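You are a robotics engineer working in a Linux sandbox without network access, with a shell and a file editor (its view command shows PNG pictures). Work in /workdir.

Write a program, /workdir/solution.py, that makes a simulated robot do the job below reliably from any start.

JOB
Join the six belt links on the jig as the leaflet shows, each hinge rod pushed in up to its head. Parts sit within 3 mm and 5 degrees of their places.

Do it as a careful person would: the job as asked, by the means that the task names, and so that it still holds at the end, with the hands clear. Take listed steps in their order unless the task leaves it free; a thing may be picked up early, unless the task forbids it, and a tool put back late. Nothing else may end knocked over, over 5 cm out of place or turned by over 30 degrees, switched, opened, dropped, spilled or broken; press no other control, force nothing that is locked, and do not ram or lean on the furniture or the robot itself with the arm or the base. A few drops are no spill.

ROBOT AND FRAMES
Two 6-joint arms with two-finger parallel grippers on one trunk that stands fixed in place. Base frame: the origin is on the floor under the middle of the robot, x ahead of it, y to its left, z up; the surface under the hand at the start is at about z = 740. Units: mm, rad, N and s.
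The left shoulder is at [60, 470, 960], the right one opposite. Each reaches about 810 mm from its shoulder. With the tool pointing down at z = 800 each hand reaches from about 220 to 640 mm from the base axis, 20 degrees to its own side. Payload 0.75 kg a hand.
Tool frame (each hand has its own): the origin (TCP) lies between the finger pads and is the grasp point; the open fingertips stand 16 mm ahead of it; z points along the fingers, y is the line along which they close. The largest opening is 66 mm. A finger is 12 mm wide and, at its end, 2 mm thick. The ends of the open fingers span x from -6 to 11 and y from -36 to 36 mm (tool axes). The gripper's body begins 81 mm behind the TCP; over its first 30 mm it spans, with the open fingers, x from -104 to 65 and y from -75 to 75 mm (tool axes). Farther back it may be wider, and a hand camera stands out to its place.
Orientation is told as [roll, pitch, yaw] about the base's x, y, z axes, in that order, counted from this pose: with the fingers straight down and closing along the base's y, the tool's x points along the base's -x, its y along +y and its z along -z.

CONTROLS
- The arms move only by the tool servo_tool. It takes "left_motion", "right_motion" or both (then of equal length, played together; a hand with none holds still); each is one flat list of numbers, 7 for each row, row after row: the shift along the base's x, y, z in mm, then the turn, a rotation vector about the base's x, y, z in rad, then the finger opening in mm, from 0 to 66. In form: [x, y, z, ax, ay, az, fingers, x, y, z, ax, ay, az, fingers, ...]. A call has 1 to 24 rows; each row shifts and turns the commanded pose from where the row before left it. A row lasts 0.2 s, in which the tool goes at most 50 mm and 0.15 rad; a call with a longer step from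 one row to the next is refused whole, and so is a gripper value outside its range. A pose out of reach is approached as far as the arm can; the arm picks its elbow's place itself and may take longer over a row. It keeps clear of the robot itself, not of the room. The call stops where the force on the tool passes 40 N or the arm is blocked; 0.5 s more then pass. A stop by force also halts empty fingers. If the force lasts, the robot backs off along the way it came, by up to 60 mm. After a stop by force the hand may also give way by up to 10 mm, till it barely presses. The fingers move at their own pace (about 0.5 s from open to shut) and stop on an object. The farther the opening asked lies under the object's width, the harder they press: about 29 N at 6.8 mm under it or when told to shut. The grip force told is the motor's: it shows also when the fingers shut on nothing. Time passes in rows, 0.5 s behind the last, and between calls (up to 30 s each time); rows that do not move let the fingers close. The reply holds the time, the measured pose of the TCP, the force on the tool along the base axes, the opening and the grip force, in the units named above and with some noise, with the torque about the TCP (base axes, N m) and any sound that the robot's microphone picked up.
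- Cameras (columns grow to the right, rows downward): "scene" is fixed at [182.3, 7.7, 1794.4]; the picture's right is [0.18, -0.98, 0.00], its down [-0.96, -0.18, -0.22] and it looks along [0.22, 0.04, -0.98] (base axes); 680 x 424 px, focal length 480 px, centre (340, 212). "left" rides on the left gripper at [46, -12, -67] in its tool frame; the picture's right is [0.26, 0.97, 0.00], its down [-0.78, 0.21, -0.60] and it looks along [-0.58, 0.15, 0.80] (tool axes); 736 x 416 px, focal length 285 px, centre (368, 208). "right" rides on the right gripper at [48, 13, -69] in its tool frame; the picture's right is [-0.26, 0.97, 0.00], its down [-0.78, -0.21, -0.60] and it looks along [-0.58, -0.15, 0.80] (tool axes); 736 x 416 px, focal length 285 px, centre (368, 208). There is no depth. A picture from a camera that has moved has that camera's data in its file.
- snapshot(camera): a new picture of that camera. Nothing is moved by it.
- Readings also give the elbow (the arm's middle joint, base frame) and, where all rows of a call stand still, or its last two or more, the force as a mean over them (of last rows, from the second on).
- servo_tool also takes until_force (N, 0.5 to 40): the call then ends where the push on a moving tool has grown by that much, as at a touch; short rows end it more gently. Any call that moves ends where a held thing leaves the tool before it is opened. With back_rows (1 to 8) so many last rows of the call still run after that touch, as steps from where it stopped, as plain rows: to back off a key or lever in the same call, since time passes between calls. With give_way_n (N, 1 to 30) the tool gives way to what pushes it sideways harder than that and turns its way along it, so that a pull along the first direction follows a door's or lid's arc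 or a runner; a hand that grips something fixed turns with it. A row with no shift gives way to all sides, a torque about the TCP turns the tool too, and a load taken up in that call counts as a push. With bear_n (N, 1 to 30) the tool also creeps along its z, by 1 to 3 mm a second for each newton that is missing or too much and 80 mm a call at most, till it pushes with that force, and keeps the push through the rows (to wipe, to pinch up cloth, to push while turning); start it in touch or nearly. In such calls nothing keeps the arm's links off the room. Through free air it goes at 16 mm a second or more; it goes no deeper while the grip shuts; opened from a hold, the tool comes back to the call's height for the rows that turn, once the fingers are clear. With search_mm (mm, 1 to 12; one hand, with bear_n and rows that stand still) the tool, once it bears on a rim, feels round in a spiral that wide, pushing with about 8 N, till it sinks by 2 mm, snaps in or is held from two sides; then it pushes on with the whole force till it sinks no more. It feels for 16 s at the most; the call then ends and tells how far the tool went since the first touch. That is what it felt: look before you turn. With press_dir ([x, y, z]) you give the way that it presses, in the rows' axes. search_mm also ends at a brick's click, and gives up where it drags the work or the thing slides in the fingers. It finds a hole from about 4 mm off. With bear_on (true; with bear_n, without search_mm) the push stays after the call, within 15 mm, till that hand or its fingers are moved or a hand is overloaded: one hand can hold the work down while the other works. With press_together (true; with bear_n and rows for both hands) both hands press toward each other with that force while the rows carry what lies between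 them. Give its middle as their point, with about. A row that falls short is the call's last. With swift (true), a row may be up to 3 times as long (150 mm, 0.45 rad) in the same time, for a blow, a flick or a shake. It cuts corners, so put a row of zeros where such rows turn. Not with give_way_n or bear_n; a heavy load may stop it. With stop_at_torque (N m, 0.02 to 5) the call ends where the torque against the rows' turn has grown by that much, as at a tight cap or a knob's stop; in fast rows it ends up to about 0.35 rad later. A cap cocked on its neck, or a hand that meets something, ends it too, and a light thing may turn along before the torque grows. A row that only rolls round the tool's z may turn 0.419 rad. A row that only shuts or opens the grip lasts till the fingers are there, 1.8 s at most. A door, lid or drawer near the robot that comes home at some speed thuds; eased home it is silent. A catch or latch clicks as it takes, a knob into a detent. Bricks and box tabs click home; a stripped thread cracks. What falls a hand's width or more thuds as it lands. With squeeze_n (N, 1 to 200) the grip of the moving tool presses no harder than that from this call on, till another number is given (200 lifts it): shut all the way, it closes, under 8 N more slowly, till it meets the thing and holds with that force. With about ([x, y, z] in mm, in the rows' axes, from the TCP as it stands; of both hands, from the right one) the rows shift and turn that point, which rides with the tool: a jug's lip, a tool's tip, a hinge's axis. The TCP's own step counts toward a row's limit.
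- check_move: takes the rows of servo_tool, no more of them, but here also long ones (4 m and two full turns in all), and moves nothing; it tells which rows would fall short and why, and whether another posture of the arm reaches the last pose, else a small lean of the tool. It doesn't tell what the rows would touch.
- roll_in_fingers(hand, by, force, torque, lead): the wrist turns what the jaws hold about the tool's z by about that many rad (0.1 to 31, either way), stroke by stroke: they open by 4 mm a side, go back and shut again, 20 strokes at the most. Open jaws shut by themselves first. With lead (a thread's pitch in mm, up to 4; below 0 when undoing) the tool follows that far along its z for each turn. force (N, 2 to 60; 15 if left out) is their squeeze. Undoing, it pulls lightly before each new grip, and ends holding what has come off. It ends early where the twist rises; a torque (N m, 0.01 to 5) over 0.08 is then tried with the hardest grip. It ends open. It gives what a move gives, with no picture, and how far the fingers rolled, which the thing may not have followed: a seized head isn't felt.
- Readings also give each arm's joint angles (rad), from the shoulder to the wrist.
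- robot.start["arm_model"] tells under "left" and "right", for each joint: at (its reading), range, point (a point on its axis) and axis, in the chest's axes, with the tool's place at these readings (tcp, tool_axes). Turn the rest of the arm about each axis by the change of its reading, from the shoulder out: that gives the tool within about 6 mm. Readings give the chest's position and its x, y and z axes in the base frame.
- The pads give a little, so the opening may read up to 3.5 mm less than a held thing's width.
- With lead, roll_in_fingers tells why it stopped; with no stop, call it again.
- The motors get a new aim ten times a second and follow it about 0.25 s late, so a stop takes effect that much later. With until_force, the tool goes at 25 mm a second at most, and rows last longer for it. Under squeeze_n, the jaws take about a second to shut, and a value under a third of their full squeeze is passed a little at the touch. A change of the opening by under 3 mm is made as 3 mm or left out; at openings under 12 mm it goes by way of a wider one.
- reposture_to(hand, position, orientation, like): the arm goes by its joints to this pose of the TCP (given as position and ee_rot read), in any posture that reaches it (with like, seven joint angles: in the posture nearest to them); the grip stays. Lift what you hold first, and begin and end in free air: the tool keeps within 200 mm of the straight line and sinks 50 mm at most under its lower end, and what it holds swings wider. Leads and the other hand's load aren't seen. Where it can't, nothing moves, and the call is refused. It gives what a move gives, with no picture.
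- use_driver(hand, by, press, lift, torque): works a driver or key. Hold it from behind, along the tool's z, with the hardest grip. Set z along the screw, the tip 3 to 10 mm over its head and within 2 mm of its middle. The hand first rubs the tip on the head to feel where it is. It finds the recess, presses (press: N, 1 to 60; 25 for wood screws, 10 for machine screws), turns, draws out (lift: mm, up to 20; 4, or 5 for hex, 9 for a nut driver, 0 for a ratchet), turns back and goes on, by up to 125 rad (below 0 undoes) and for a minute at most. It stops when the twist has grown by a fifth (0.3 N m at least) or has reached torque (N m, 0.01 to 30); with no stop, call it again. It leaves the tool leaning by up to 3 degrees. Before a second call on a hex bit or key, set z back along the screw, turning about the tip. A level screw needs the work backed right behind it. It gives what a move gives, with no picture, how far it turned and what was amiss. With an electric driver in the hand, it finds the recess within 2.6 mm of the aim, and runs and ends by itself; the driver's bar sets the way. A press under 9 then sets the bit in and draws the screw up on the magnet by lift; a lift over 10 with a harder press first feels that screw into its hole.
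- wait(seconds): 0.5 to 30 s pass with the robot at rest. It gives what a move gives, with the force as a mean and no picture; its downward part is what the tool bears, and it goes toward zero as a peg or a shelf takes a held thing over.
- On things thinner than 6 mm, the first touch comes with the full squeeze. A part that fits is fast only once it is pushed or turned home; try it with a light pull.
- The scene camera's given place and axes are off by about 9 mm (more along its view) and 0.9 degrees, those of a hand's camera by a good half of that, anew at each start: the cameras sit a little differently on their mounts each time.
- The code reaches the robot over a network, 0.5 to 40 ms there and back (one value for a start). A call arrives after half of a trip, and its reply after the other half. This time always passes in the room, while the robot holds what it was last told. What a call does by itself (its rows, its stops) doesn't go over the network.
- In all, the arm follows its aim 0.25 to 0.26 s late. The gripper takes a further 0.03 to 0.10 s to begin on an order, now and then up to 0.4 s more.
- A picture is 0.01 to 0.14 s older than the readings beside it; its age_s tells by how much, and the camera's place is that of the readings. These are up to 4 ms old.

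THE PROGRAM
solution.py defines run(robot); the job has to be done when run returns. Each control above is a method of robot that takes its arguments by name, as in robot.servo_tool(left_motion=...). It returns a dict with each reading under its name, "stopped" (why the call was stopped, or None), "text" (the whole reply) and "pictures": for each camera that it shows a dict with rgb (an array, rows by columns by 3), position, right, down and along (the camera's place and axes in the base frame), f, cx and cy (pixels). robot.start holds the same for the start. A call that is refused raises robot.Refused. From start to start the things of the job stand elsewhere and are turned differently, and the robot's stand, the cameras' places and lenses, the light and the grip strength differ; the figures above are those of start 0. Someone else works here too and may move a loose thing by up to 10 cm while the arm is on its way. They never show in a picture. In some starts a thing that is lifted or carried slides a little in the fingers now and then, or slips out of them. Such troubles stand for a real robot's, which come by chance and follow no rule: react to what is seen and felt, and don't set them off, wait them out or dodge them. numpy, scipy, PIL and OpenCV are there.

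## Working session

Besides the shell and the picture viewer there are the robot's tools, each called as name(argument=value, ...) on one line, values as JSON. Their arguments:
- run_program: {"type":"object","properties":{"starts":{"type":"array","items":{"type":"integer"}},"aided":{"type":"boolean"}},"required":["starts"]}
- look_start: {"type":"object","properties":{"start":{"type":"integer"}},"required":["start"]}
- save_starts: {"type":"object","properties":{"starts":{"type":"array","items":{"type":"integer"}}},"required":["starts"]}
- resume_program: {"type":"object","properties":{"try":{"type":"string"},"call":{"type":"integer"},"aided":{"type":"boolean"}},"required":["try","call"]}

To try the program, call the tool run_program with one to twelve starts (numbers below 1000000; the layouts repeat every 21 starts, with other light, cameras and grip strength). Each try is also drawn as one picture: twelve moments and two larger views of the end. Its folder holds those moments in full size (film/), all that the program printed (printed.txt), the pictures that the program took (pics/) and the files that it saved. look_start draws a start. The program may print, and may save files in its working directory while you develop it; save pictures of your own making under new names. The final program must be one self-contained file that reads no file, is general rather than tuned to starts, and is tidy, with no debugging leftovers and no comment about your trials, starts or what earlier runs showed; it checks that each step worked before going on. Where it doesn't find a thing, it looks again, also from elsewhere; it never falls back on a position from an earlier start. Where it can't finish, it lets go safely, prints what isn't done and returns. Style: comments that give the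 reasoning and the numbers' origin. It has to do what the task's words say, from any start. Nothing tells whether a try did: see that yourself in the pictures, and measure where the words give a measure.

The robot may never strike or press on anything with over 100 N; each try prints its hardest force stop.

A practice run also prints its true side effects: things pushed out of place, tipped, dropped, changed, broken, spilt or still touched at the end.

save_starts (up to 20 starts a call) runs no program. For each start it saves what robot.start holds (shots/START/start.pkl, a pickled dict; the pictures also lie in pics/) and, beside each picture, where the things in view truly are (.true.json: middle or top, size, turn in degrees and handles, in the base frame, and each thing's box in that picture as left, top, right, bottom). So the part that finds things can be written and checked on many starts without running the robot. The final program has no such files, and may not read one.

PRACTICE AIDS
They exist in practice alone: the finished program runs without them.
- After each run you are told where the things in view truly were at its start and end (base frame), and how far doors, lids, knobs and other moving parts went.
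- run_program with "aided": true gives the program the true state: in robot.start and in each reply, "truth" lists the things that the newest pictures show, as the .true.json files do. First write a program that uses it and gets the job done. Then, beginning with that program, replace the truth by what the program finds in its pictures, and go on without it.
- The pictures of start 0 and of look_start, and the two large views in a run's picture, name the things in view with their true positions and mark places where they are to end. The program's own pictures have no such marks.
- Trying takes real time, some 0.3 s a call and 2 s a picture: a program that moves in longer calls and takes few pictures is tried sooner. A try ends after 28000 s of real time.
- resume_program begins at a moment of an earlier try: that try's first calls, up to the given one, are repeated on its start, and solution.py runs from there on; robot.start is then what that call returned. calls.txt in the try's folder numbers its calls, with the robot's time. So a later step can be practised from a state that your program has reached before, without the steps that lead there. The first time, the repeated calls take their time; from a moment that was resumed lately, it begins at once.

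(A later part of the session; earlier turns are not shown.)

run_program(starts=[0], aided=true)

```text
start 0: the program ran to its end; ended at 34 s after 21 calls; force stops 0; side effects: none; picture: runs/003_start0/film.png
truly, at the start (base frame, mm): blue belt link middle [590.0, 338.0, 754.0], turned -174.0 degrees; white flight link middle [424.0, 423.0, 765.0], turned 11.0 degrees; blue belt link middle [384.0, 58.0, 754.0], turned -138.0 degrees; yellow marker link middle [331.0, 224.0, 754.0], turned -14.0 degrees; white flight link middle [559.0, 129.0, 765.0], turned -48.0 degrees; blue belt link middle [486.0, 294.0, 754.0], turned -145.0 degrees; hinge rod middle [415.0, -193.0, 769.0], turned -103.0 degrees; hinge rod middle [406.0, -232.0, 769.0], turned -103.0 degrees; hinge rod middle [396.0, -271.0, 769.0], turned -103.0 degrees; hinge rod middle [387.0, -310.0, 769.0], turned -103.0 degrees; hinge rod middle [378.0, -349.0, 769.0], turned -103.0 degrees; notched rod rest middle [406.0, -273.0, 755.0], turned -103.0 degrees
truly, at the end (base frame, mm): blue belt link middle [590.0, 338.0, 754.0], turned -174.0 degrees; white flight link middle [424.0, 423.0, 765.0], turned 11.0 degrees; blue belt link middle [384.0, 58.0, 754.0], turned -138.0 degrees; yellow marker link middle [331.0, 224.0, 754.0], turned -14.0 degrees; white flight link middle [559.0, 129.0, 765.0], turned -48.0 degrees; blue belt link middle [486.0, 294.0, 754.0], turned -145.0 degrees; hinge rod middle [415.0, -193.0, 769.0], turned -103.0 degrees; hinge rod middle [406.0, -232.0, 769.0], turned -103.0 degrees; hinge rod middle [396.0, -271.0, 769.0], turned -103.0 degrees; hinge rod middle [387.0, -310.0, 769.0], turned -103.0 degrees; hinge rod middle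 [378.0, -349.0, 769.0], turned -103.0 degrees; notched rod rest middle [406.0, -273.0, 755.0], turned -103.0 degrees
bout the tool's z of: [2.443, -3.491]
chest position: [0.1, 0.0, 960.1]
chest axes: [[1.0, 0.0, 0.0], [0.0, 1.0, 0.0], [0.0, 0.0, 1.0]]
dict_keys(['stopped', 'text', 't', 'left_position', 'left_ee_rot', 'left_wrist_force', 'left_wrist_torque', 'left_width', 'left_grasp_force', 'left_joint angles', 'left_elbow', 'right_position', 'right_ee_rot', 'right_wrist_force', 'right_wrist_torque', 'right_width', 'right_grasp_force', 'right_joint angles', 'right_elbow', "right joints allow a turn about the tool's z of", 'chest position', 'chest axes', 'truth', 'pictures'])
go left [500, 130, 1000] [0, -0.6, -0.1] -> [497.3, 129.1, 1002.6] [-0.007, -0.595, -0.105] None [] 3.1
go left [560, 110, 1000] [0, -0.9, -0.1] -> [556.5, 111.7, 992.5] [0.007, -0.886, -0.107] None [] 4.2
go left [560, 30, 980] [0, -0.9, -0.1] -> [561.2, 31.1, 979.9] [-0.002, -0.911, -0.1] None [] 5.3
go left [560, 30, 940] [0, -0.9, -0.1] -> [564.5, 29.0, 947.6] [-0.005, -0.911, -0.089] None [] 6.2
go left [560, 110, 940] [0, -0.9, -0.1] -> [559.4, 109.6, 923.1] [0.021, -0.88, -0.113] None [] 7.3
go left [480, 60, 900] [0, 0, 0] -> [479.2, 58.6, 914.9] [-0.005, -0.023, 0.009] None [] 9.5
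go left [480, 0, 860] [0, 0, 0] -> [480.4, 56.5, 906.9] [-0.004, -0.018, 0.013] None [] 10.2
go left [384, 58, 830] [0, 0, 0] -> [380.8, 60.5, 817.5] [0.023, 0.017, -0.005] None [] 11.7
go left [331, 224, 830] [0, 0, 0] -> [332.1, 219.6, 842.6] [-0.014, -0.002, 0.005] None [] 13.2
go left [331, 224, 800] [0, 0, -0.244] -> [331.6, 222.9, 808.6] [-0.017, -0.019, -0.244] None [] 14.3
go left [331, 224, 850] [0, 0, 1.3] -> [327.7, 229.9, 837.3] [0.025, -0.019, 1.291] None [] 17.6
go left [424, 423, 850] [0, 0, 0.2] -> [422.9, 417.4, 856.5] [-0.027, 0.028, 0.21] None [] 20.2
go left [424, 423, 850] [0, 0, 1.5] -> [428.1, 424.4, 852.5] [0.005, -0.014, 1.496] None [] 23.0
go left [300, 500, 1000] [0, 0, 0] -> [301.0, 497.7, 996.1] [-0.009, 0.02, 0.007] None [] 26.1
go right [396, -271, 830] [0, 0, -0.22] -> [390.6, -274.7, 831.1] [0.0, -0.005, -0.22] None [] 27.8
go right [370, -271, 800] [0, 0, -0.22] -> [376.9, -267.4, 803.1] [0.005, -0.011, -0.213] None [] 28.7
go right [400, -100, 850] [0, 0, 0] -> [396.6, -103.2, 844.1] [-0.009, 0.009, -0.005] None [] 30.4
go right [400, -50, 810] [0, 0, 0] -> [399.8, -50.7, 808.0] [-0.002, 0.003, 0.004] None [] 31.4
go right [330, -330, 1000] [0, 0, 0] -> [335.9, -322.6, 1002.6] [0.006, -0.004, -0.003] None [] 33.9
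taken
dict_keys(['stopped', 'text', 'taken', 'truth', 'pictures'])
```

```bash
cd /workdir; ls runs/003_start0 runs/003_start0/*/; cat runs/003_start0/calls.txt | cut -c1-250; head -40 runs/003_start0/printed.txt; python3 -c "
import pickle
L=pickle.load(open('runs/003_start0/log.pkl','rb'))
print(L[7]['text']); print(L[6]['text']); print(L[-1]['truth']); print(L[5]['truth'])
"
```

```text
runs/003_start0:
calls.txt
film
film.png
log.pkl
pics
printed.txt
solution.py

runs/003_start0/film/:
00_0s.png
01_5s.png
02_5s.png
03_12s.png
04_18s.png
05_23s.png
06_23s.png
07_29s.png
08_34s.png
09_34s.png
10_34s.png
11_34s.png

runs/003_start0/pics/:
000_left.json
000_left.png
000_right.json
000_right.png
000_scene.json
000_scene.png
027_scene.json
027_scene.png
1 1.4 s servo_tool
2 3.1 s servo_tool
3 4.2 s servo_tool
4 5.3 s servo_tool
5 6.2 s servo_tool
6 7.3 s servo_tool
7 9.5 s servo_tool
8 10.2 s servo_tool
9 11.7 s servo_tool
10 13.2 s servo_tool
11 14.3 s servo_tool
12 17.6 s servo_tool
13 20.2 s servo_tool
14 23.0 s servo_tool
15 26.1 s servo_tool
16 27.8 s servo_tool
17 28.7 s servo_tool
18 30.4 s servo_tool
19 31.4 s servo_tool
20 33.9 s servo_tool
21 33.9 s snapshot
go right [330, -330, 1000] [0, 0, 0] -> [330.8, -329.0, 1003.0] [-0.002, 0.005, -0.002] None [] 1.4
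t: 1.4
left_position: [327.6, 132.9, 1053.3]
left_ee_rot: [0.012, 0.009, -0.004]
left_wrist_force: [0.4, -0.2, -0.1]
left_wrist_torque: [-0.03, -0.01, 0.05]
left_width: 66.0
left_grasp_force: 0.1
left_joint angles: [0.901, 0.258, 0.0, 1.253, 0.0, 1.648, 0.895]
left_elbow: [143.0, 365.1, 1235.0]
right_position: [330.8, -329.0, 1003.0]
right_ee_rot: [-0.002, 0.005, -0.002]
right_wrist_force: [4.1, 3.1, 1.7]
right_wrist_torque: [-0.13, 0.1, 0.03]
right_width: 66.0
right_grasp_force: 0.0
right_joint angles: [0.48, -0.154, 0.0, 1.936, 0.0, 1.367, 0.48]
right_elbow: [71.1, -464.0, 1265.9]
right joints allow a turn about the tool's z of: [2.443, -3.491]
chest position: [0.1, 0.0, 960.1]
chest axes: [[1.0, 0.0, 0.0], [0.0, 1.0, 0.0], [0.0, 0.0, 1.0]]
dict_keys(['stopped', 'text', 't', 'left_position', 'left_ee_rot', 'left_wrist_force', 'left_wrist_torque', 'left_width', 'left_grasp_force', 'left_joint angles', 'left_elbow', 'right_position', 'right_ee_rot', 'right_wrist_force', 'right_wrist_torque', 'right_width', 'right_grasp_force', 'right_joint angles', 'right_elbow', "right joints allow a turn about the tool's z of", 'chest position', 'chest axes', 'truth', 'pictures'])
go left [500, 130, 1000] [0, -0.6, -0.1] -> [497.3, 129.1, 1002.6] [-0.007, -0.595, -0.105] None [] 3.1
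go left [560, 110, 1000] [0, -0.9, -0.1] -> [556.5, 111.7, 992.5] [0.007, -0.886, -0.107] None [] 4.2
go left [560, 30, 980] [0, -0.9, -0.1] -> [561.2, 31.1, 979.9] [-0.002, -0.911, -0.1] None [] 5.3
go left [560, 30, 940] [0, -0.9, -0.1] -> [564.5, 29.0, 947.6] [-0.005, -0.911, -0.089] None [] 6.2
go left [560, 110, 940] [0, -0.9, -0.1] -> [559.4, 109.6, 923.1] [0.021, -0.88, -0.113] None [] 7.3
go left [480, 60, 900] [0, 0, 0] -> [479.2, 58.6, 914.9] [-0.005, -0.023, 0.009] None [] 9.5
go left [480, 0, 860] [0, 0, 0] -> [480.4, 56.5, 906.9] [-0.004, -0.018, 0.013] None [] 10.2
go left [384, 58, 830] [0, 0, 0] -> [380.8, 60.5, 817.5] [0.023, 0.017, -0.005] None [] 11.7
go left [331, 224, 830] [0, 0, 0] -> [332.1, 219.6, 842.6] [-0.014, -0.002, 0.005] None [] 13.2
go left [331, 224, 800] [0, 0, -0.244] -> [331.6, 222.9, 808.6] [-0.017, -0.019, -0.244] None [] 14.3
go left [331, 224, 850] [0, 0, 1.3] -> [327.7, 229.9, 837.3] [0.025, -0.019, 1.291] None [] 17.6
go left [424, 423, 850] [0, 0, 0.2] -> [422.9, 417.4, 856.5] [-0.027, 0.028, 0.21] None [] 20.2
go left [424, 423, 850] [0, 0, 1.5] -> [428.1, 424.4, 852.5] [0.005, -0.014, 1.496] None [] 23.0
go left [300, 500, 1000] [0, 0, 0] -> [301.0, 497.7, 996.1] [-0.009, 0.02, 0.007] None [] 26.1
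go right [396, -271, 830] [0, 0, -0.22] -> [390.6, -274.7, 831.1] [0.0, -0.005, -0.22] None [] 27.8
go right [370, -271, 800] [0, 0, -0.22] -> [376.9, -267.4, 803.1] [0.005, -0.011, -0.213] None [] 28.7
go right [400, -100, 850] [0, 0, 0] -> [396.6, -103.2, 844.1] [-0.009, 0.009, -0.005] None [] 30.4
go right [400, -50, 810] [0, 0, 0] -> [399.8, -50.7, 808.0] [-0.002, 0.003, 0.004] None [] 31.4
t: 10.2
left_position: [480.4, 56.5, 906.9]
left_ee_rot: [-0.004, -0.018, 0.013]
left_wrist_force: [-5.1, 4.9, -0.1]
left_wrist_torque: [-0.11, -0.17, -0.03]
left_width: 66.0
left_grasp_force: 0.1
left_joint angles: [0.78, 1.084, 0.0, 0.29, -0.01, 1.754, 0.791]
left_elbow: [268.0, 264.0, 1048.1]
left hand out of reach, approached as far as the arm can: row 1 (row 1: the arm is stretched; short by 18.0 mm and 0.0 rad)
right_position: [329.7, -330.2, 1002.2]
right_ee_rot: [-0.002, 0.007, -0.002]
right_wrist_force: [2.7, 2.4, 0.7]
right_wrist_torque: [-0.05, 0.06, -0.03]
right_width: 66.0
right_grasp_force: 0.0
right_joint angles: [0.478, -0.157, 0.0, 1.943, 0.002, 1.365, 0.478]
right_elbow: [71.2, -465.0, 1266.0]
left joints allow a turn about the tool's z of: [3.84, -2.269]
chest position: [0.1, 0.0, 960.1]
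chest axes: [[1.0, 0.0, 0.0], [0.0, 1.0, 0.0], [0.0, 0.0, 1.0]]
t: 9.5
left_position: [479.2, 58.6, 914.9]
left_ee_rot: [-0.005, -0.023, 0.009]
left_wrist_force: [-8.5, 8.6, -1.2]
left_wrist_torque: [-0.05, -0.1, 0.0]
left_width: 66.0
left_grasp_force: 0.1
left_joint angles: [0.78, 1.028, 0.0, 0.374, -0.012, 1.721, 0.785]
left_elbow: [264.0, 268.1, 1064.2]
right_position: [329.7, -330.1, 1002.2]
right_ee_rot: [-0.002, 0.007, -0.002]
right_wrist_force: [4.0, 1.8, 0.4]
right_wrist_torque: [-0.05, 0.05, 0.02]
right_width: 66.0
right_grasp_force: 0.1
right_joint angles: [0.478, -0.157, 0.0, 1.941, 0.002, 1.365, 0.478]
right_elbow: [71.1, -464.0, 1265.9]
left joints allow a turn about the tool's z of: [3.84, -2.269]
chest position: [0.1, 0.0, 960.1]
chest axes: [[1.0, 0.0, 0.0], [0.0, 1.0, 0.0], [0.0, 0.0, 1.0]]
[{'name': 'blue belt link', 'centre': [590.0, 338.0, 754.0], 'size': [64.0, 84.0, 29.0], 'yaw': -174.0, 'tilt': 0, 'foot_top_z': [740.0, 769.0]}, {'name': 'white flight link', 'centre': [424.0, 423.0, 765.0], 'size': [64.0, 84.0, 50.0], 'yaw': 11.0, 'tilt': 0, 'foot_top_z': [740.0, 790.0]}, {'name': 'blue belt link', 'centre': [384.0, 58.0, 754.0], 'size': [64.0, 84.0, 29.0], 'yaw': -138.0, 'tilt': 0, 'foot_top_z': [740.0, 769.0]}, {'name': 'yellow marker link', 'centre': [331.0, 224.0, 754.0], 'size': [64.0, 84.0, 29.0], 'yaw': -14.0, 'tilt': 0, 'foot_top_z': [740.0, 769.0]}, {'name': 'white flight link', 'centre': [559.0, 129.0, 765.0], 'size': [64.0, 84.0, 50.0], 'yaw': -48.0, 'tilt': 0, 'foot_top_z': [740.0, 790.0]}, {'name': 'blue belt link', 'centre': [486.0, 294.0, 754.0], 'size': [64.0, 84.0, 29.0], 'yaw': -145.0, 'tilt': 0, 'foot_top_z': [740.0, 769.0]}, {'name': 'hinge rod', 'centre': [415.0, -193.0, 769.0], 'size': [11.0, 11.0, 101.0], 'yaw': -103.0, 'tilt':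 90, 'foot_top_z': [762.0, 775.0]}, {'name': 'hinge rod', 'centre': [406.0, -232.0, 769.0], 'size': [11.0, 11.0, 101.0], 'yaw': -103.0, 'tilt': 90, 'foot_top_z': [762.0, 775.0]}, {'name': 'hinge rod', 'centre': [396.0, -271.0, 769.0], 'size': [11.0, 11.0, 101.0], 'yaw': -103.0, 'tilt': 90, 'foot_top_z': [762.0, 775.0]}, {'name': 'hinge rod', 'centre': [387.0, -310.0, 769.0], 'size': [11.0, 11.0, 101.0], 'yaw': -103.0, 'tilt': 90, 'foot_top_z': [762.0, 775.0]}, {'name': 'hinge rod', 'centre': [378.0, -349.0, 769.0], 'size': [11.0, 11.0, 101.0], 'yaw': -103.0, 'tilt': 90, 'foot_top_z': [762.0, 775.0]}, {'name': 'notched rod rest', 'centre': [406.0, -273.0, 755.0], 'size': [200.0, 80.0, 31.0], 'yaw': -103.0, 'tilt': 0, 'foot_top_z': [740.0, 771.0]}]
[{'name': 'blue belt link', 'centre': [590.0, 338.0, 754.0], 'size': [64.0, 84.0, 29.0], 'yaw': -174.0, 'tilt': 0, 'foot_top_z': [740.0, 769.0]}, {'name': 'white flight link', 'centre': [424.0, 423.0, 765.0], 'size': [64.0, 84.0, 50.0], 'yaw': 11.0, 'tilt': 0, 'foot_top_z': [740.0, 790.0]}, {'name': 'blue belt link', 'centre': [384.0, 58.0, 754.0], 'size': [64.0, 84.0, 29.0], 'yaw': -138.0, 'tilt': 0, 'foot_top_z': [740.0, 769.0]}, {'name': 'yellow marker link', 'centre': [331.0, 224.0, 754.0], 'size': [64.0, 84.0, 29.0], 'yaw': -14.0, 'tilt': 0, 'foot_top_z': [740.0, 769.0]}, {'name': 'white flight link', 'centre': [559.0, 129.0, 765.0], 'size': [64.0, 84.0, 50.0], 'yaw': -48.0, 'tilt': 0, 'foot_top_z': [740.0, 790.0]}, {'name': 'blue belt link', 'centre': [486.0, 294.0, 754.0], 'size': [64.0, 84.0, 29.0], 'yaw': -145.0, 'tilt': 0, 'foot_top_z': [740.0, 769.0]}, {'name': 'hinge rod', 'centre': [415.0, -193.0, 769.0], 'size': [11.0, 11.0, 101.0], 'yaw': -103.0, 'tilt': 90, 'foot_top_z': [762.0, 775.0]}, {'name': 'hinge rod', 'centre':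 [406.0, -232.0, 769.0], 'size': [11.0, 11.0, 101.0], 'yaw': -103.0, 'tilt': 90, 'foot_top_z': [762.0, 775.0]}, {'name': 'hinge rod', 'centre': [396.0, -271.0, 769.0], 'size': [11.0, 11.0, 101.0], 'yaw': -103.0, 'tilt': 90, 'foot_top_z': [762.0, 775.0]}, {'name': 'hinge rod', 'centre': [387.0, -310.0, 769.0], 'size': [11.0, 11.0, 101.0], 'yaw': -103.0, 'tilt': 90, 'foot_top_z': [762.0, 775.0]}, {'name': 'hinge rod', 'centre': [378.0, -349.0, 769.0], 'size': [11.0, 11.0, 101.0], 'yaw': -103.0, 'tilt': 90, 'foot_top_z': [762.0, 775.0]}, {'name': 'leaflet', 'centre': [759.0, 146.0, 873.0], 'size': [420.0, 193.0, 265.0], 'yaw': -93.0, 'tilt': 0, 'foot_top_z': [740.0, 1005.0]}, {'name': 'notched rod rest', 'centre': [406.0, -273.0, 755.0], 'size': [200.0, 80.0, 31.0], 'yaw': -103.0, 'tilt': 0, 'foot_top_z': [740.0, 771.0]}]
```

View /workdir/runs/003_start0/film.png

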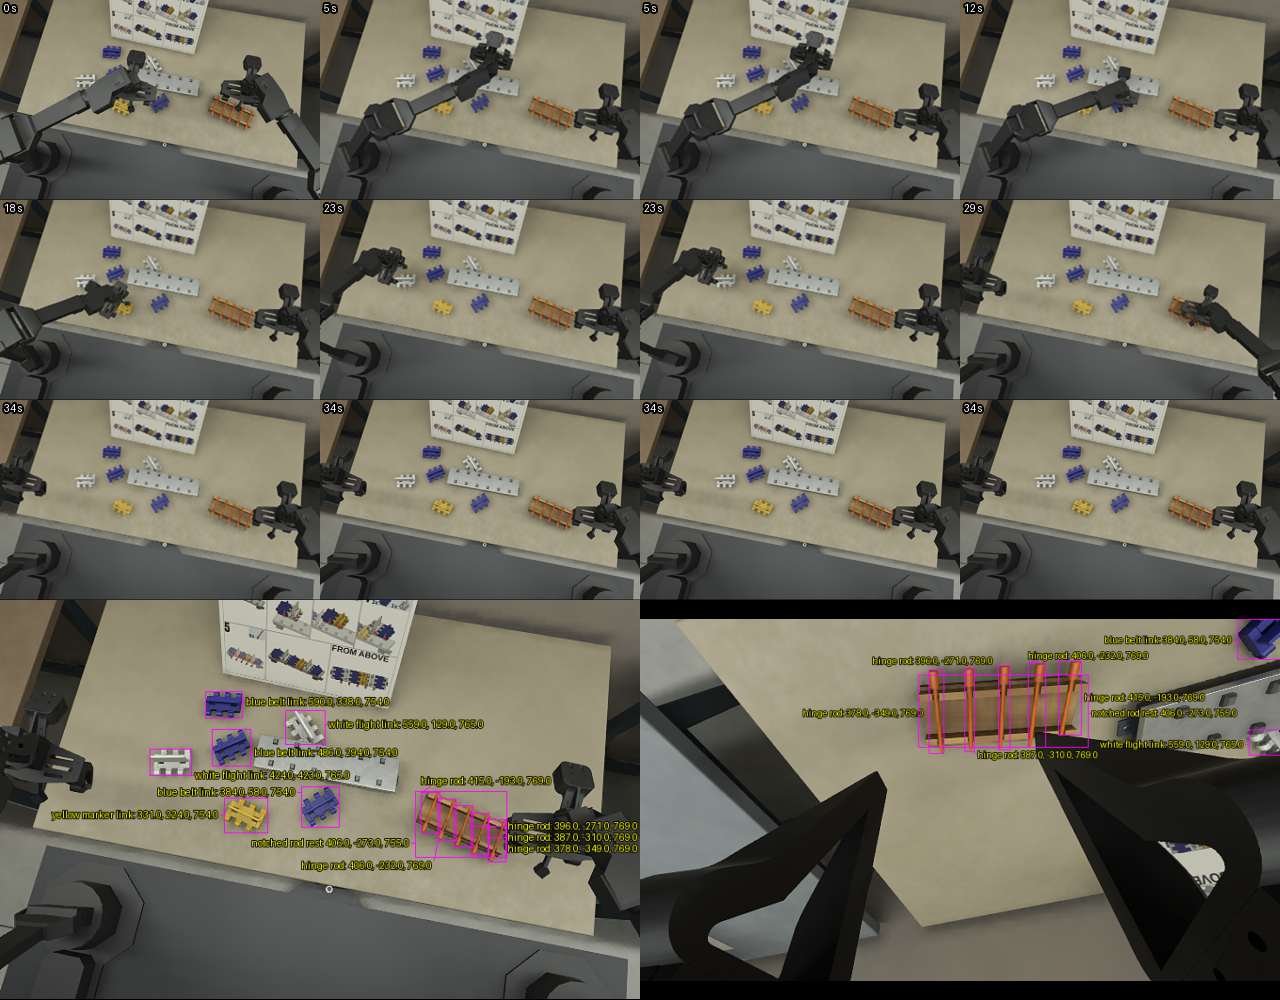

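```bash
cd /workdir; cat > solution.py <<'EOF'
import numpy as np, pickle
from scipy.spatial.transform import Rotation as Rot
R0=np.diag([-1.,1,-1])
def rpy(r): return Rot.from_euler('xyz',r).as_matrix()@R0
def run(robot):
    st={'r':robot.start}
    log=[]
    cmd={h:[np.array(robot.start[h+'_position']), rpy(robot.start[h+'_ee_rot'])] for h in ('left','right')}
    def go(h,p,e,w=66,snap=True):
        p0,Rc=cmd[h]; d=np.array(p)-p0; rv=Rot.from_matrix(rpy(e)@Rc.T).as_rotvec()
        n=int(max(np.linalg.norm(d)/35,np.linalg.norm(rv)/0.12,1))+1
        rows=[*(d/n),*(rv/n),w]*n+[0,0,0,0,0,0,w]*2
        r=robot.servo_tool(**{h+'_motion':[float(x) for x in rows]})
        cmd[h]=[np.array(p,float),rpy(e)]
        st['r']=r
        print('go',h,p,e,'->',r[h+'_position'],r[h+'_ee_rot'],r['stopped'],r['t'],[l for l in r['text'].split('\n') if 'reach' in l])
        if snap:
            s=robot.snapshot(camera=h); r['pictures']=s['pictures']
        log.append(r)
        return r
    r=go('right',[330,-330,1000],[0,0,0],snap=False)
    go('left',[560,220,1000],[0,-0.7,0],snap=False)
    go('left',[640,250,950],[0,-0.9,0])
    go('left',[640,150,950],[0,-0.9,0])
    go('left',[640,50,950],[0,-0.9,0])
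    go('left',[640,50,880],[0,-0.9,0])
    go('left',[640,150,880],[0,-0.9,0])
    go('left',[640,250,880],[0,-0.9,0])
    go('left',[480,120,900],[0,0,0])
    go('left',[480,120,840],[0,0,0])
    go('left',[384,58,830],[0,0,0])
    go('left',[331,224,830],[0,0,0])
    go('left',[331,224,800],[0,0,-0.244])
    go('left',[331,224,830],[0,0,1.3])
    go('left',[424,423,850],[0,0,0.2])
    go('left',[424,423,830],[0,0,1.76])
    go('left',[300,500,1000],[0,0,0],snap=False)
    go('right',[396,-271,830],[0,0,-0.22])
    go('right',[370,-271,800],[0,0,-0.22])
    go('right',[400,-100,850],[0,0,0])
    go('right',[440,-50,810],[0,-0.4,0])
    go('right',[330,-330,1000],[0,0,0],snap=False)
    r=robot.snapshot(camera='scene')
    log.append(r)
    pickle.dump(log,open('log.pkl','wb'))
EOF
```

```text
(no output)
```

run_program(starts=[0], aided=true)

```text
start 0: the program ran to its end; ended at 47 s after 41 calls; force stops 0; side effects: none; picture: runs/004_start0/film.png
truly, at the start (base frame, mm): blue belt link middle [590.0, 338.0, 754.0], turned -174.0 degrees; white flight link middle [424.0, 423.0, 765.0], turned 11.0 degrees; blue belt link middle [384.0, 58.0, 754.0], turned -138.0 degrees; yellow marker link middle [331.0, 224.0, 754.0], turned -14.0 degrees; white flight link middle [559.0, 129.0, 765.0], turned -48.0 degrees; blue belt link middle [486.0, 294.0, 754.0], turned -145.0 degrees; hinge rod middle [415.0, -193.0, 769.0], turned -103.0 degrees; hinge rod middle [406.0, -232.0, 769.0], turned -103.0 degrees; hinge rod middle [396.0, -271.0, 769.0], turned -103.0 degrees; hinge rod middle [387.0, -310.0, 769.0], turned -103.0 degrees; hinge rod middle [378.0, -349.0, 769.0], turned -103.0 degrees; notched rod rest middle [406.0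, -273.0, 755.0], turned -103.0 degrees
truly, at the end (base frame, mm): blue belt link middle [590.0, 338.0, 754.0], turned -174.0 degrees; white flight link middle [424.0, 423.0, 765.0], turned 11.0 degrees; blue belt link middle [384.0, 58.0, 754.0], turned -138.0 degrees; yellow marker link middle [331.0, 224.0, 754.0], turned -14.0 degrees; white flight link middle [559.0, 129.0, 765.0], turned -48.0 degrees; blue belt link middle [486.0, 294.0, 754.0], turned -145.0 degrees; hinge rod middle [415.0, -193.0, 769.0], turned -103.0 degrees; hinge rod middle [406.0, -232.0, 769.0], turned -103.0 degrees; hinge rod middle [396.0, -271.0, 769.0], turned -103.0 degrees; hinge rod middle [387.0, -310.0, 769.0], turned -103.0 degrees; hinge rod middle [378.0, -349.0, 769.0], turned -103.0 degrees; notched rod rest middle [406.0, -273.0, 755.0], turned -103.0 degrees
go right [330, -330, 1000] [0, 0, 0] -> [330.1, -330.2, 1002.5] [0.002, 0.007, 0.004] None 1.8 []
go left [560, 220, 1000] [0, -0.7, 0] -> [557.2, 221.4, 1001.2] [-0.01, -0.698, -0.003] None 4.3 []
go left [640, 250, 950] [0, -0.9, 0] -> [635.0, 251.3, 946.9] [0.002, -0.892, -0.01] None 5.8 []
go left [640, 150, 950] [0, -0.9, 0] -> [633.1, 150.7, 946.1] [0.0, -0.895, -0.016] None 7.3 []
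go left [640, 50, 950] [0, -0.9, 0] -> [637.3, 50.3, 945.5] [0.007, -0.897, -0.019] None 8.9 []
go left [640, 50, 880] [0, -0.9, 0] -> [637.9, 50.7, 881.1] [-0.002, -0.901, -0.009] None 10.4 []
go left [640, 150, 880] [0, -0.9, 0] -> [636.1, 153.3, 857.9] [0.026, -0.878, -0.03] None 12.0 []
go left [640, 250, 880] [0, -0.9, 0] -> [637.1, 252.6, 864.1] [0.016, -0.878, -0.019] None 13.5 []
go left [480, 120, 900] [0, 0, 0] -> [476.7, 123.1, 899.3] [0.002, 0.002, -0.002] None 16.1 []
go left [480, 120, 840] [0, 0, 0] -> [479.9, 120.6, 844.6] [-0.003, -0.005, -0.002] None 17.4 []
go left [384, 58, 830] [0, 0, 0] -> [379.4, 61.3, 818.1] [0.019, 0.014, -0.008] None 19.2 []
go left [331, 224, 830] [0, 0, 0] -> [328.5, 226.9, 827.6] [0.005, 0.009, 0.0] None 21.1 []
go left [331, 224, 800] [0, 0, -0.244] -> [330.0, 224.2, 805.4] [-0.016, -0.007, -0.244] None 22.7 []
go left [331, 224, 830] [0, 0, 1.3] -> [326.0, 230.2, 824.8] [0.018, -0.026, 1.299] None 26.2 []
go left [424, 423, 850] [0, 0, 0.2] -> [419.3, 423.3, 851.9] [-0.009, 0.0, 0.203] None 29.2 []
go left [424, 423, 830] [0, 0, 1.76] -> [423.5, 424.9, 836.5] [-0.011, -0.012, 1.764] None 32.7 []
go left [300, 500, 1000] [0, 0, 0] -> [297.2, 499.4, 998.8] [-0.019, 0.014, 0.004] None 36.6 []
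go right [396, -271, 830] [0, 0, -0.22] -> [391.8, -274.5, 833.7] [0.0, 0.0, -0.222] None 38.8 []
go right [370, -271, 800] [0, 0, -0.22] -> [370.9, -271.4, 806.8] [0.011, -0.01, -0.222] None 40.1 []
go right [400, -100, 850] [0, 0, 0] -> [398.3, -103.7, 848.7] [-0.002, 0.0, 0.002] None 42.3 []
go right [440, -50, 810] [0, -0.4, 0] -> [438.1, -54.6, 808.0] [-0.007, -0.398, 0.005] None 44.0 []
go right [330, -330, 1000] [0, 0, 0] -> [332.9, -327.2, 1002.8] [0.002, -0.004, 0.0] None 47.1 []
```

```bash
cd /workdir; ls runs/004_start0/pics/*.png | tr '\n' ' '; cat > mont.py <<'EOF'
import sys
from PIL import Image, ImageDraw
def mont(files,out,cols=2,rot=False,scale=1):
    ims=[Image.open(f).convert('RGB') for f in files]
    w=max(i.width for i in ims);h=max(i.height for i in ims)
    w=int(w*scale);h=int(h*scale)
    rows=(len(ims)+cols-1)//cols
    W=Image.new('RGB',(w*cols,h*rows))
    for j,im in enumerate(ims):
        if rot: im=im.rotate(180)
        im=im.resize((int(im.width*scale),int(im.height*scale)),Image.LANCZOS)
        ImageDraw.Draw(im).text((3,3),files[j].split('/')[-1],fill=(255,0,255))
        W.paste(im,((j%cols)*w,(j//cols)*h))
    W.save(out)
if __name__=='__main__':
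    a=sys.argv[1:]
    mont(a[4:],a[0],int(a[1]),a[2]=='r',float(a[3]))
EOF
F=($(ls runs/004_start0/pics/*.png | grep -v 000_)); python3 mont.py my/a.png 2 r 1 ${F[@]:0:6}; python3 mont.py my/b.png 2 r 1 ${F[@]:6:6};python3 mont.py my/c.png 2 r 1 ${F[@]:12:6}
```

```text
runs/004_start0/pics/000_left.png runs/004_start0/pics/000_right.png runs/004_start0/pics/000_scene.png runs/004_start0/pics/005_left.png runs/004_start0/pics/007_left.png runs/004_start0/pics/009_left.png runs/004_start0/pics/011_left.png runs/004_start0/pics/014_left.png runs/004_start0/pics/016_left.png runs/004_start0/pics/018_left.png runs/004_start0/pics/021_left.png runs/004_start0/pics/023_left.png runs/004_start0/pics/025_left.png runs/004_start0/pics/028_left.png runs/004_start0/pics/030_left.png runs/004_start0/pics/033_left.png runs/004_start0/pics/035_left.png runs/004_start0/pics/039_right.png runs/004_start0/pics/041_right.png runs/004_start0/pics/044_right.png runs/004_start0/pics/046_right.png runs/004_start0/pics/048_scene.png 
```

View /workdir/my/a.png

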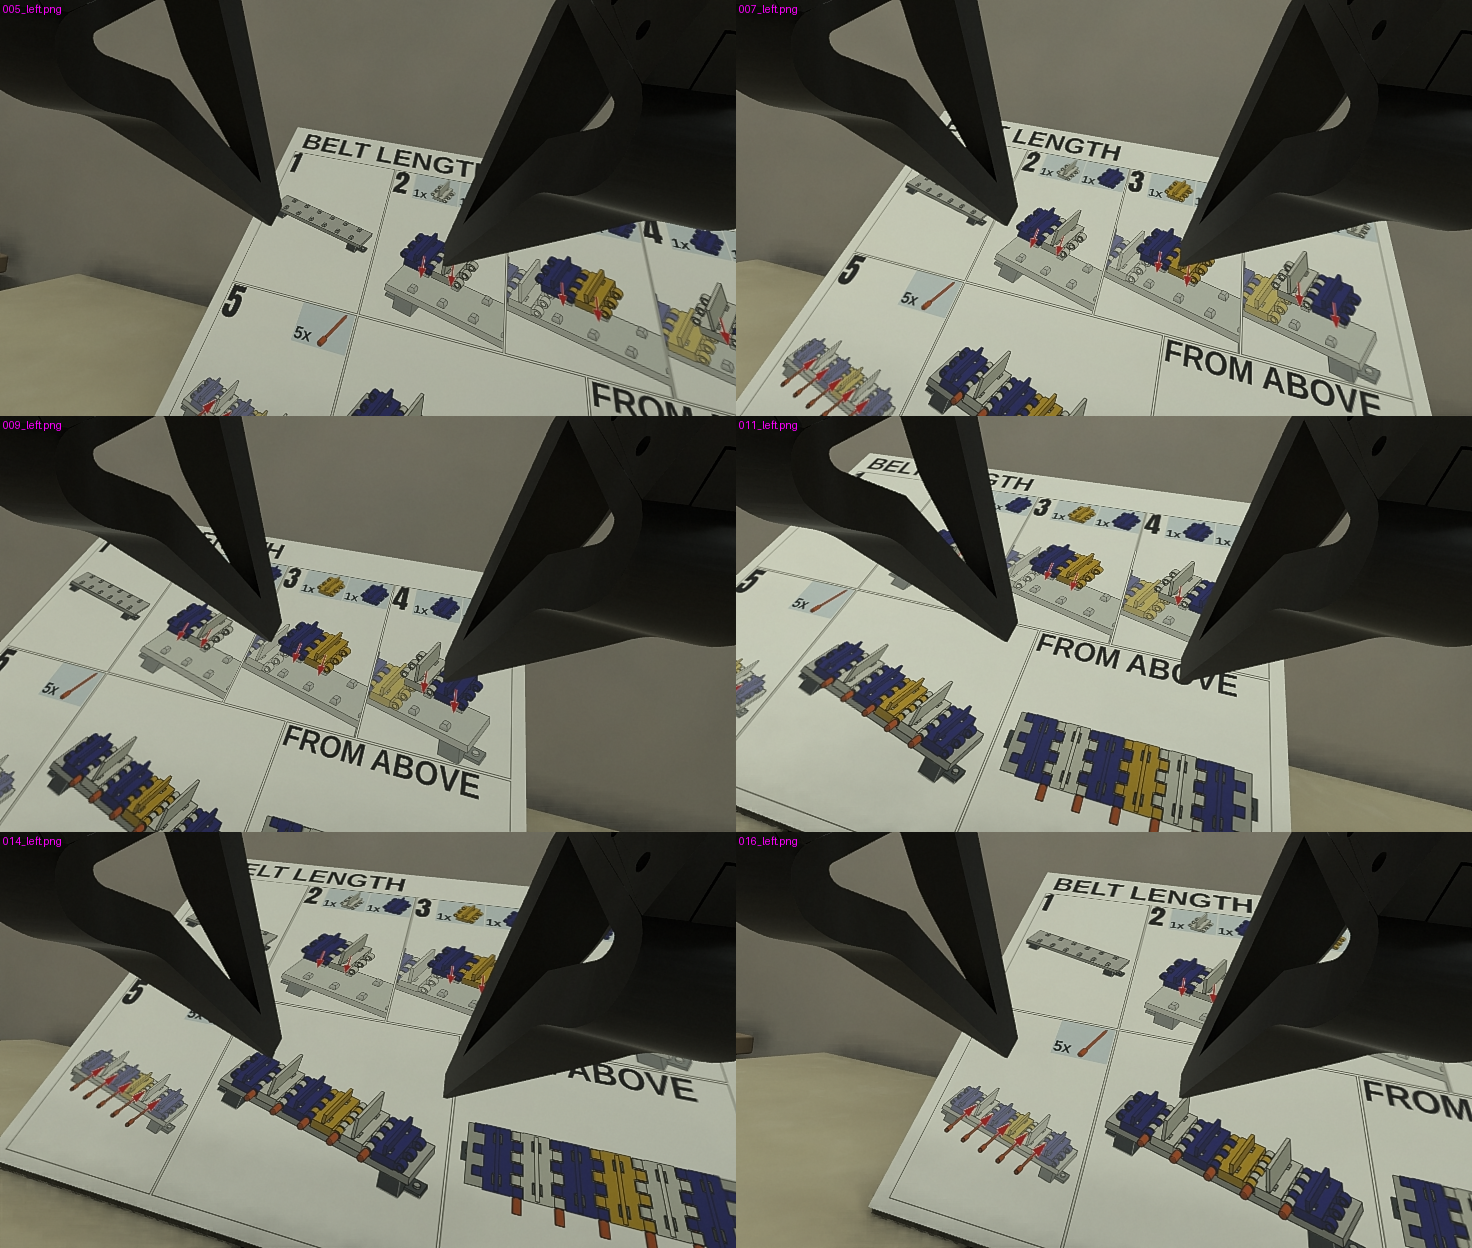

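View /workdir/my/b.png

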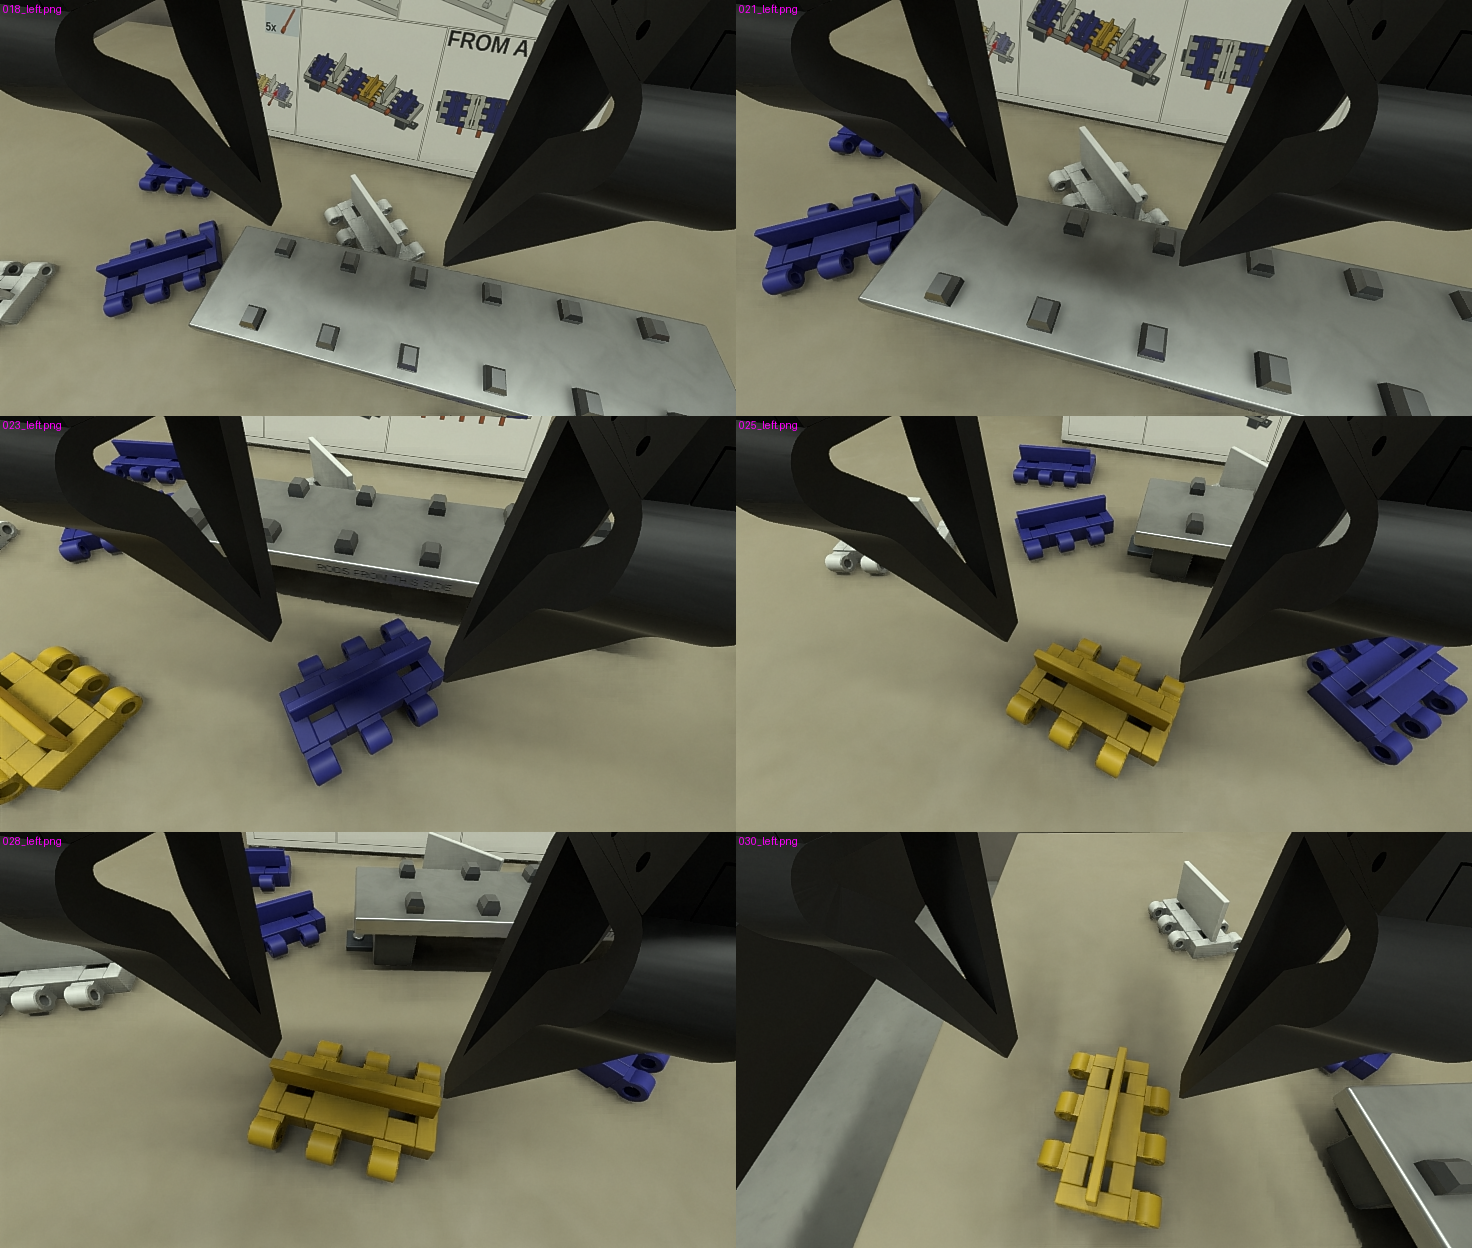

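View /workdir/my/c.png

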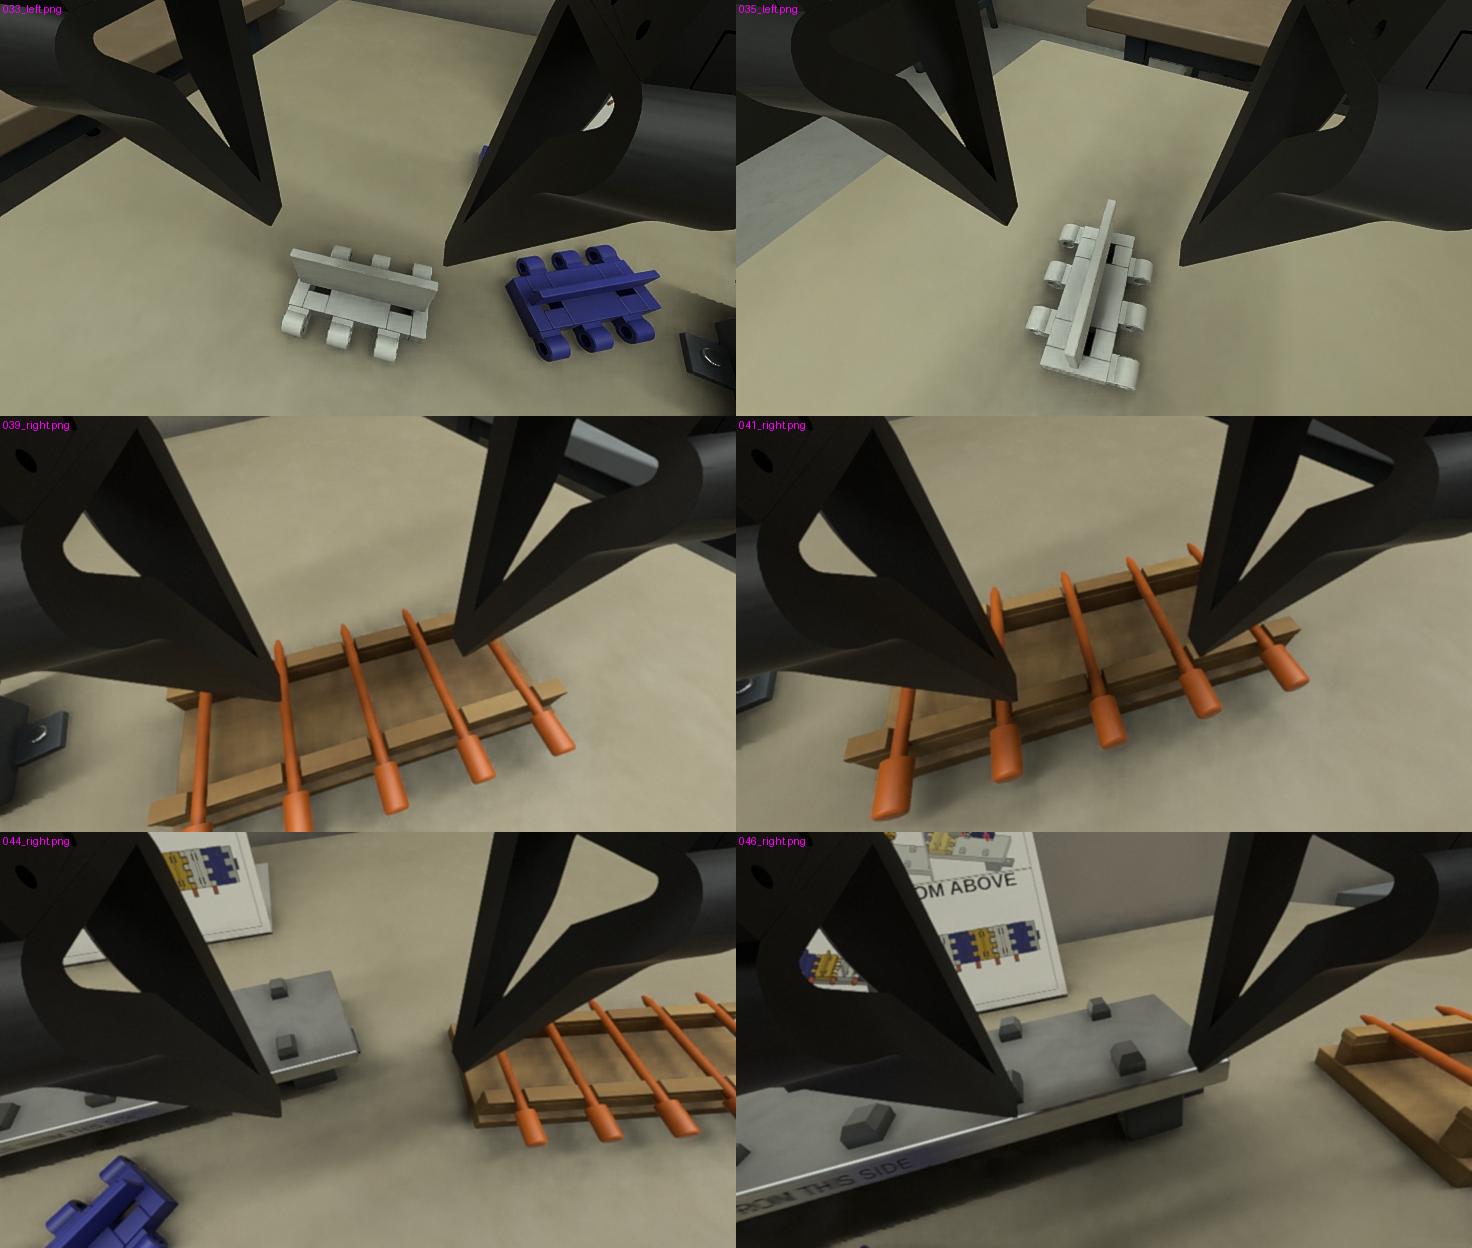

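```bash
cd /workdir; cat > crop.py <<'EOF'
import sys
from PIL import Image
# crop.py out scale  file x0 y0 x1 y1 ...   (hand pictures are turned by 180 degrees first)
a=sys.argv[1:]
out=a[0]; s=float(a[1]); a=a[2:]
ims=[]
while a:
    f=a[0]; b=[int(x) for x in a[1:5]]; a=a[5:]
    im=Image.open(f).convert('RGB')
    if 'scene' not in f: im=im.rotate(180)
    im=im.crop(b); ims.append(im.resize((int(im.width*s),int(im.height*s)),Image.BICUBIC))
W=Image.new('RGB',(1600,3000)); x=y=hh=mx=0
for im in ims:
    if x+im.width>1600: x=0;y+=hh;hh=0
    W.paste(im,(x,y)); x+=im.width; hh=max(hh,im.height); mx=max(mx,x)
W.crop((0,0,mx,y+hh)).save(out)
EOF
P=runs/004_start0/pics; python3 crop.py my/a.png 3.6 $P/028_left.png 235 195 455 360 $P/030_left.png 270 200 470 405 $P/025_left.png 540 210 736 360 $P/025_left.png 260 210 460 370; python3 crop.py my/b.png 3 $P/011_left.png 40 200 560 416 $P/014_left.png 40 200 560 416
```

```text
(no output)
```

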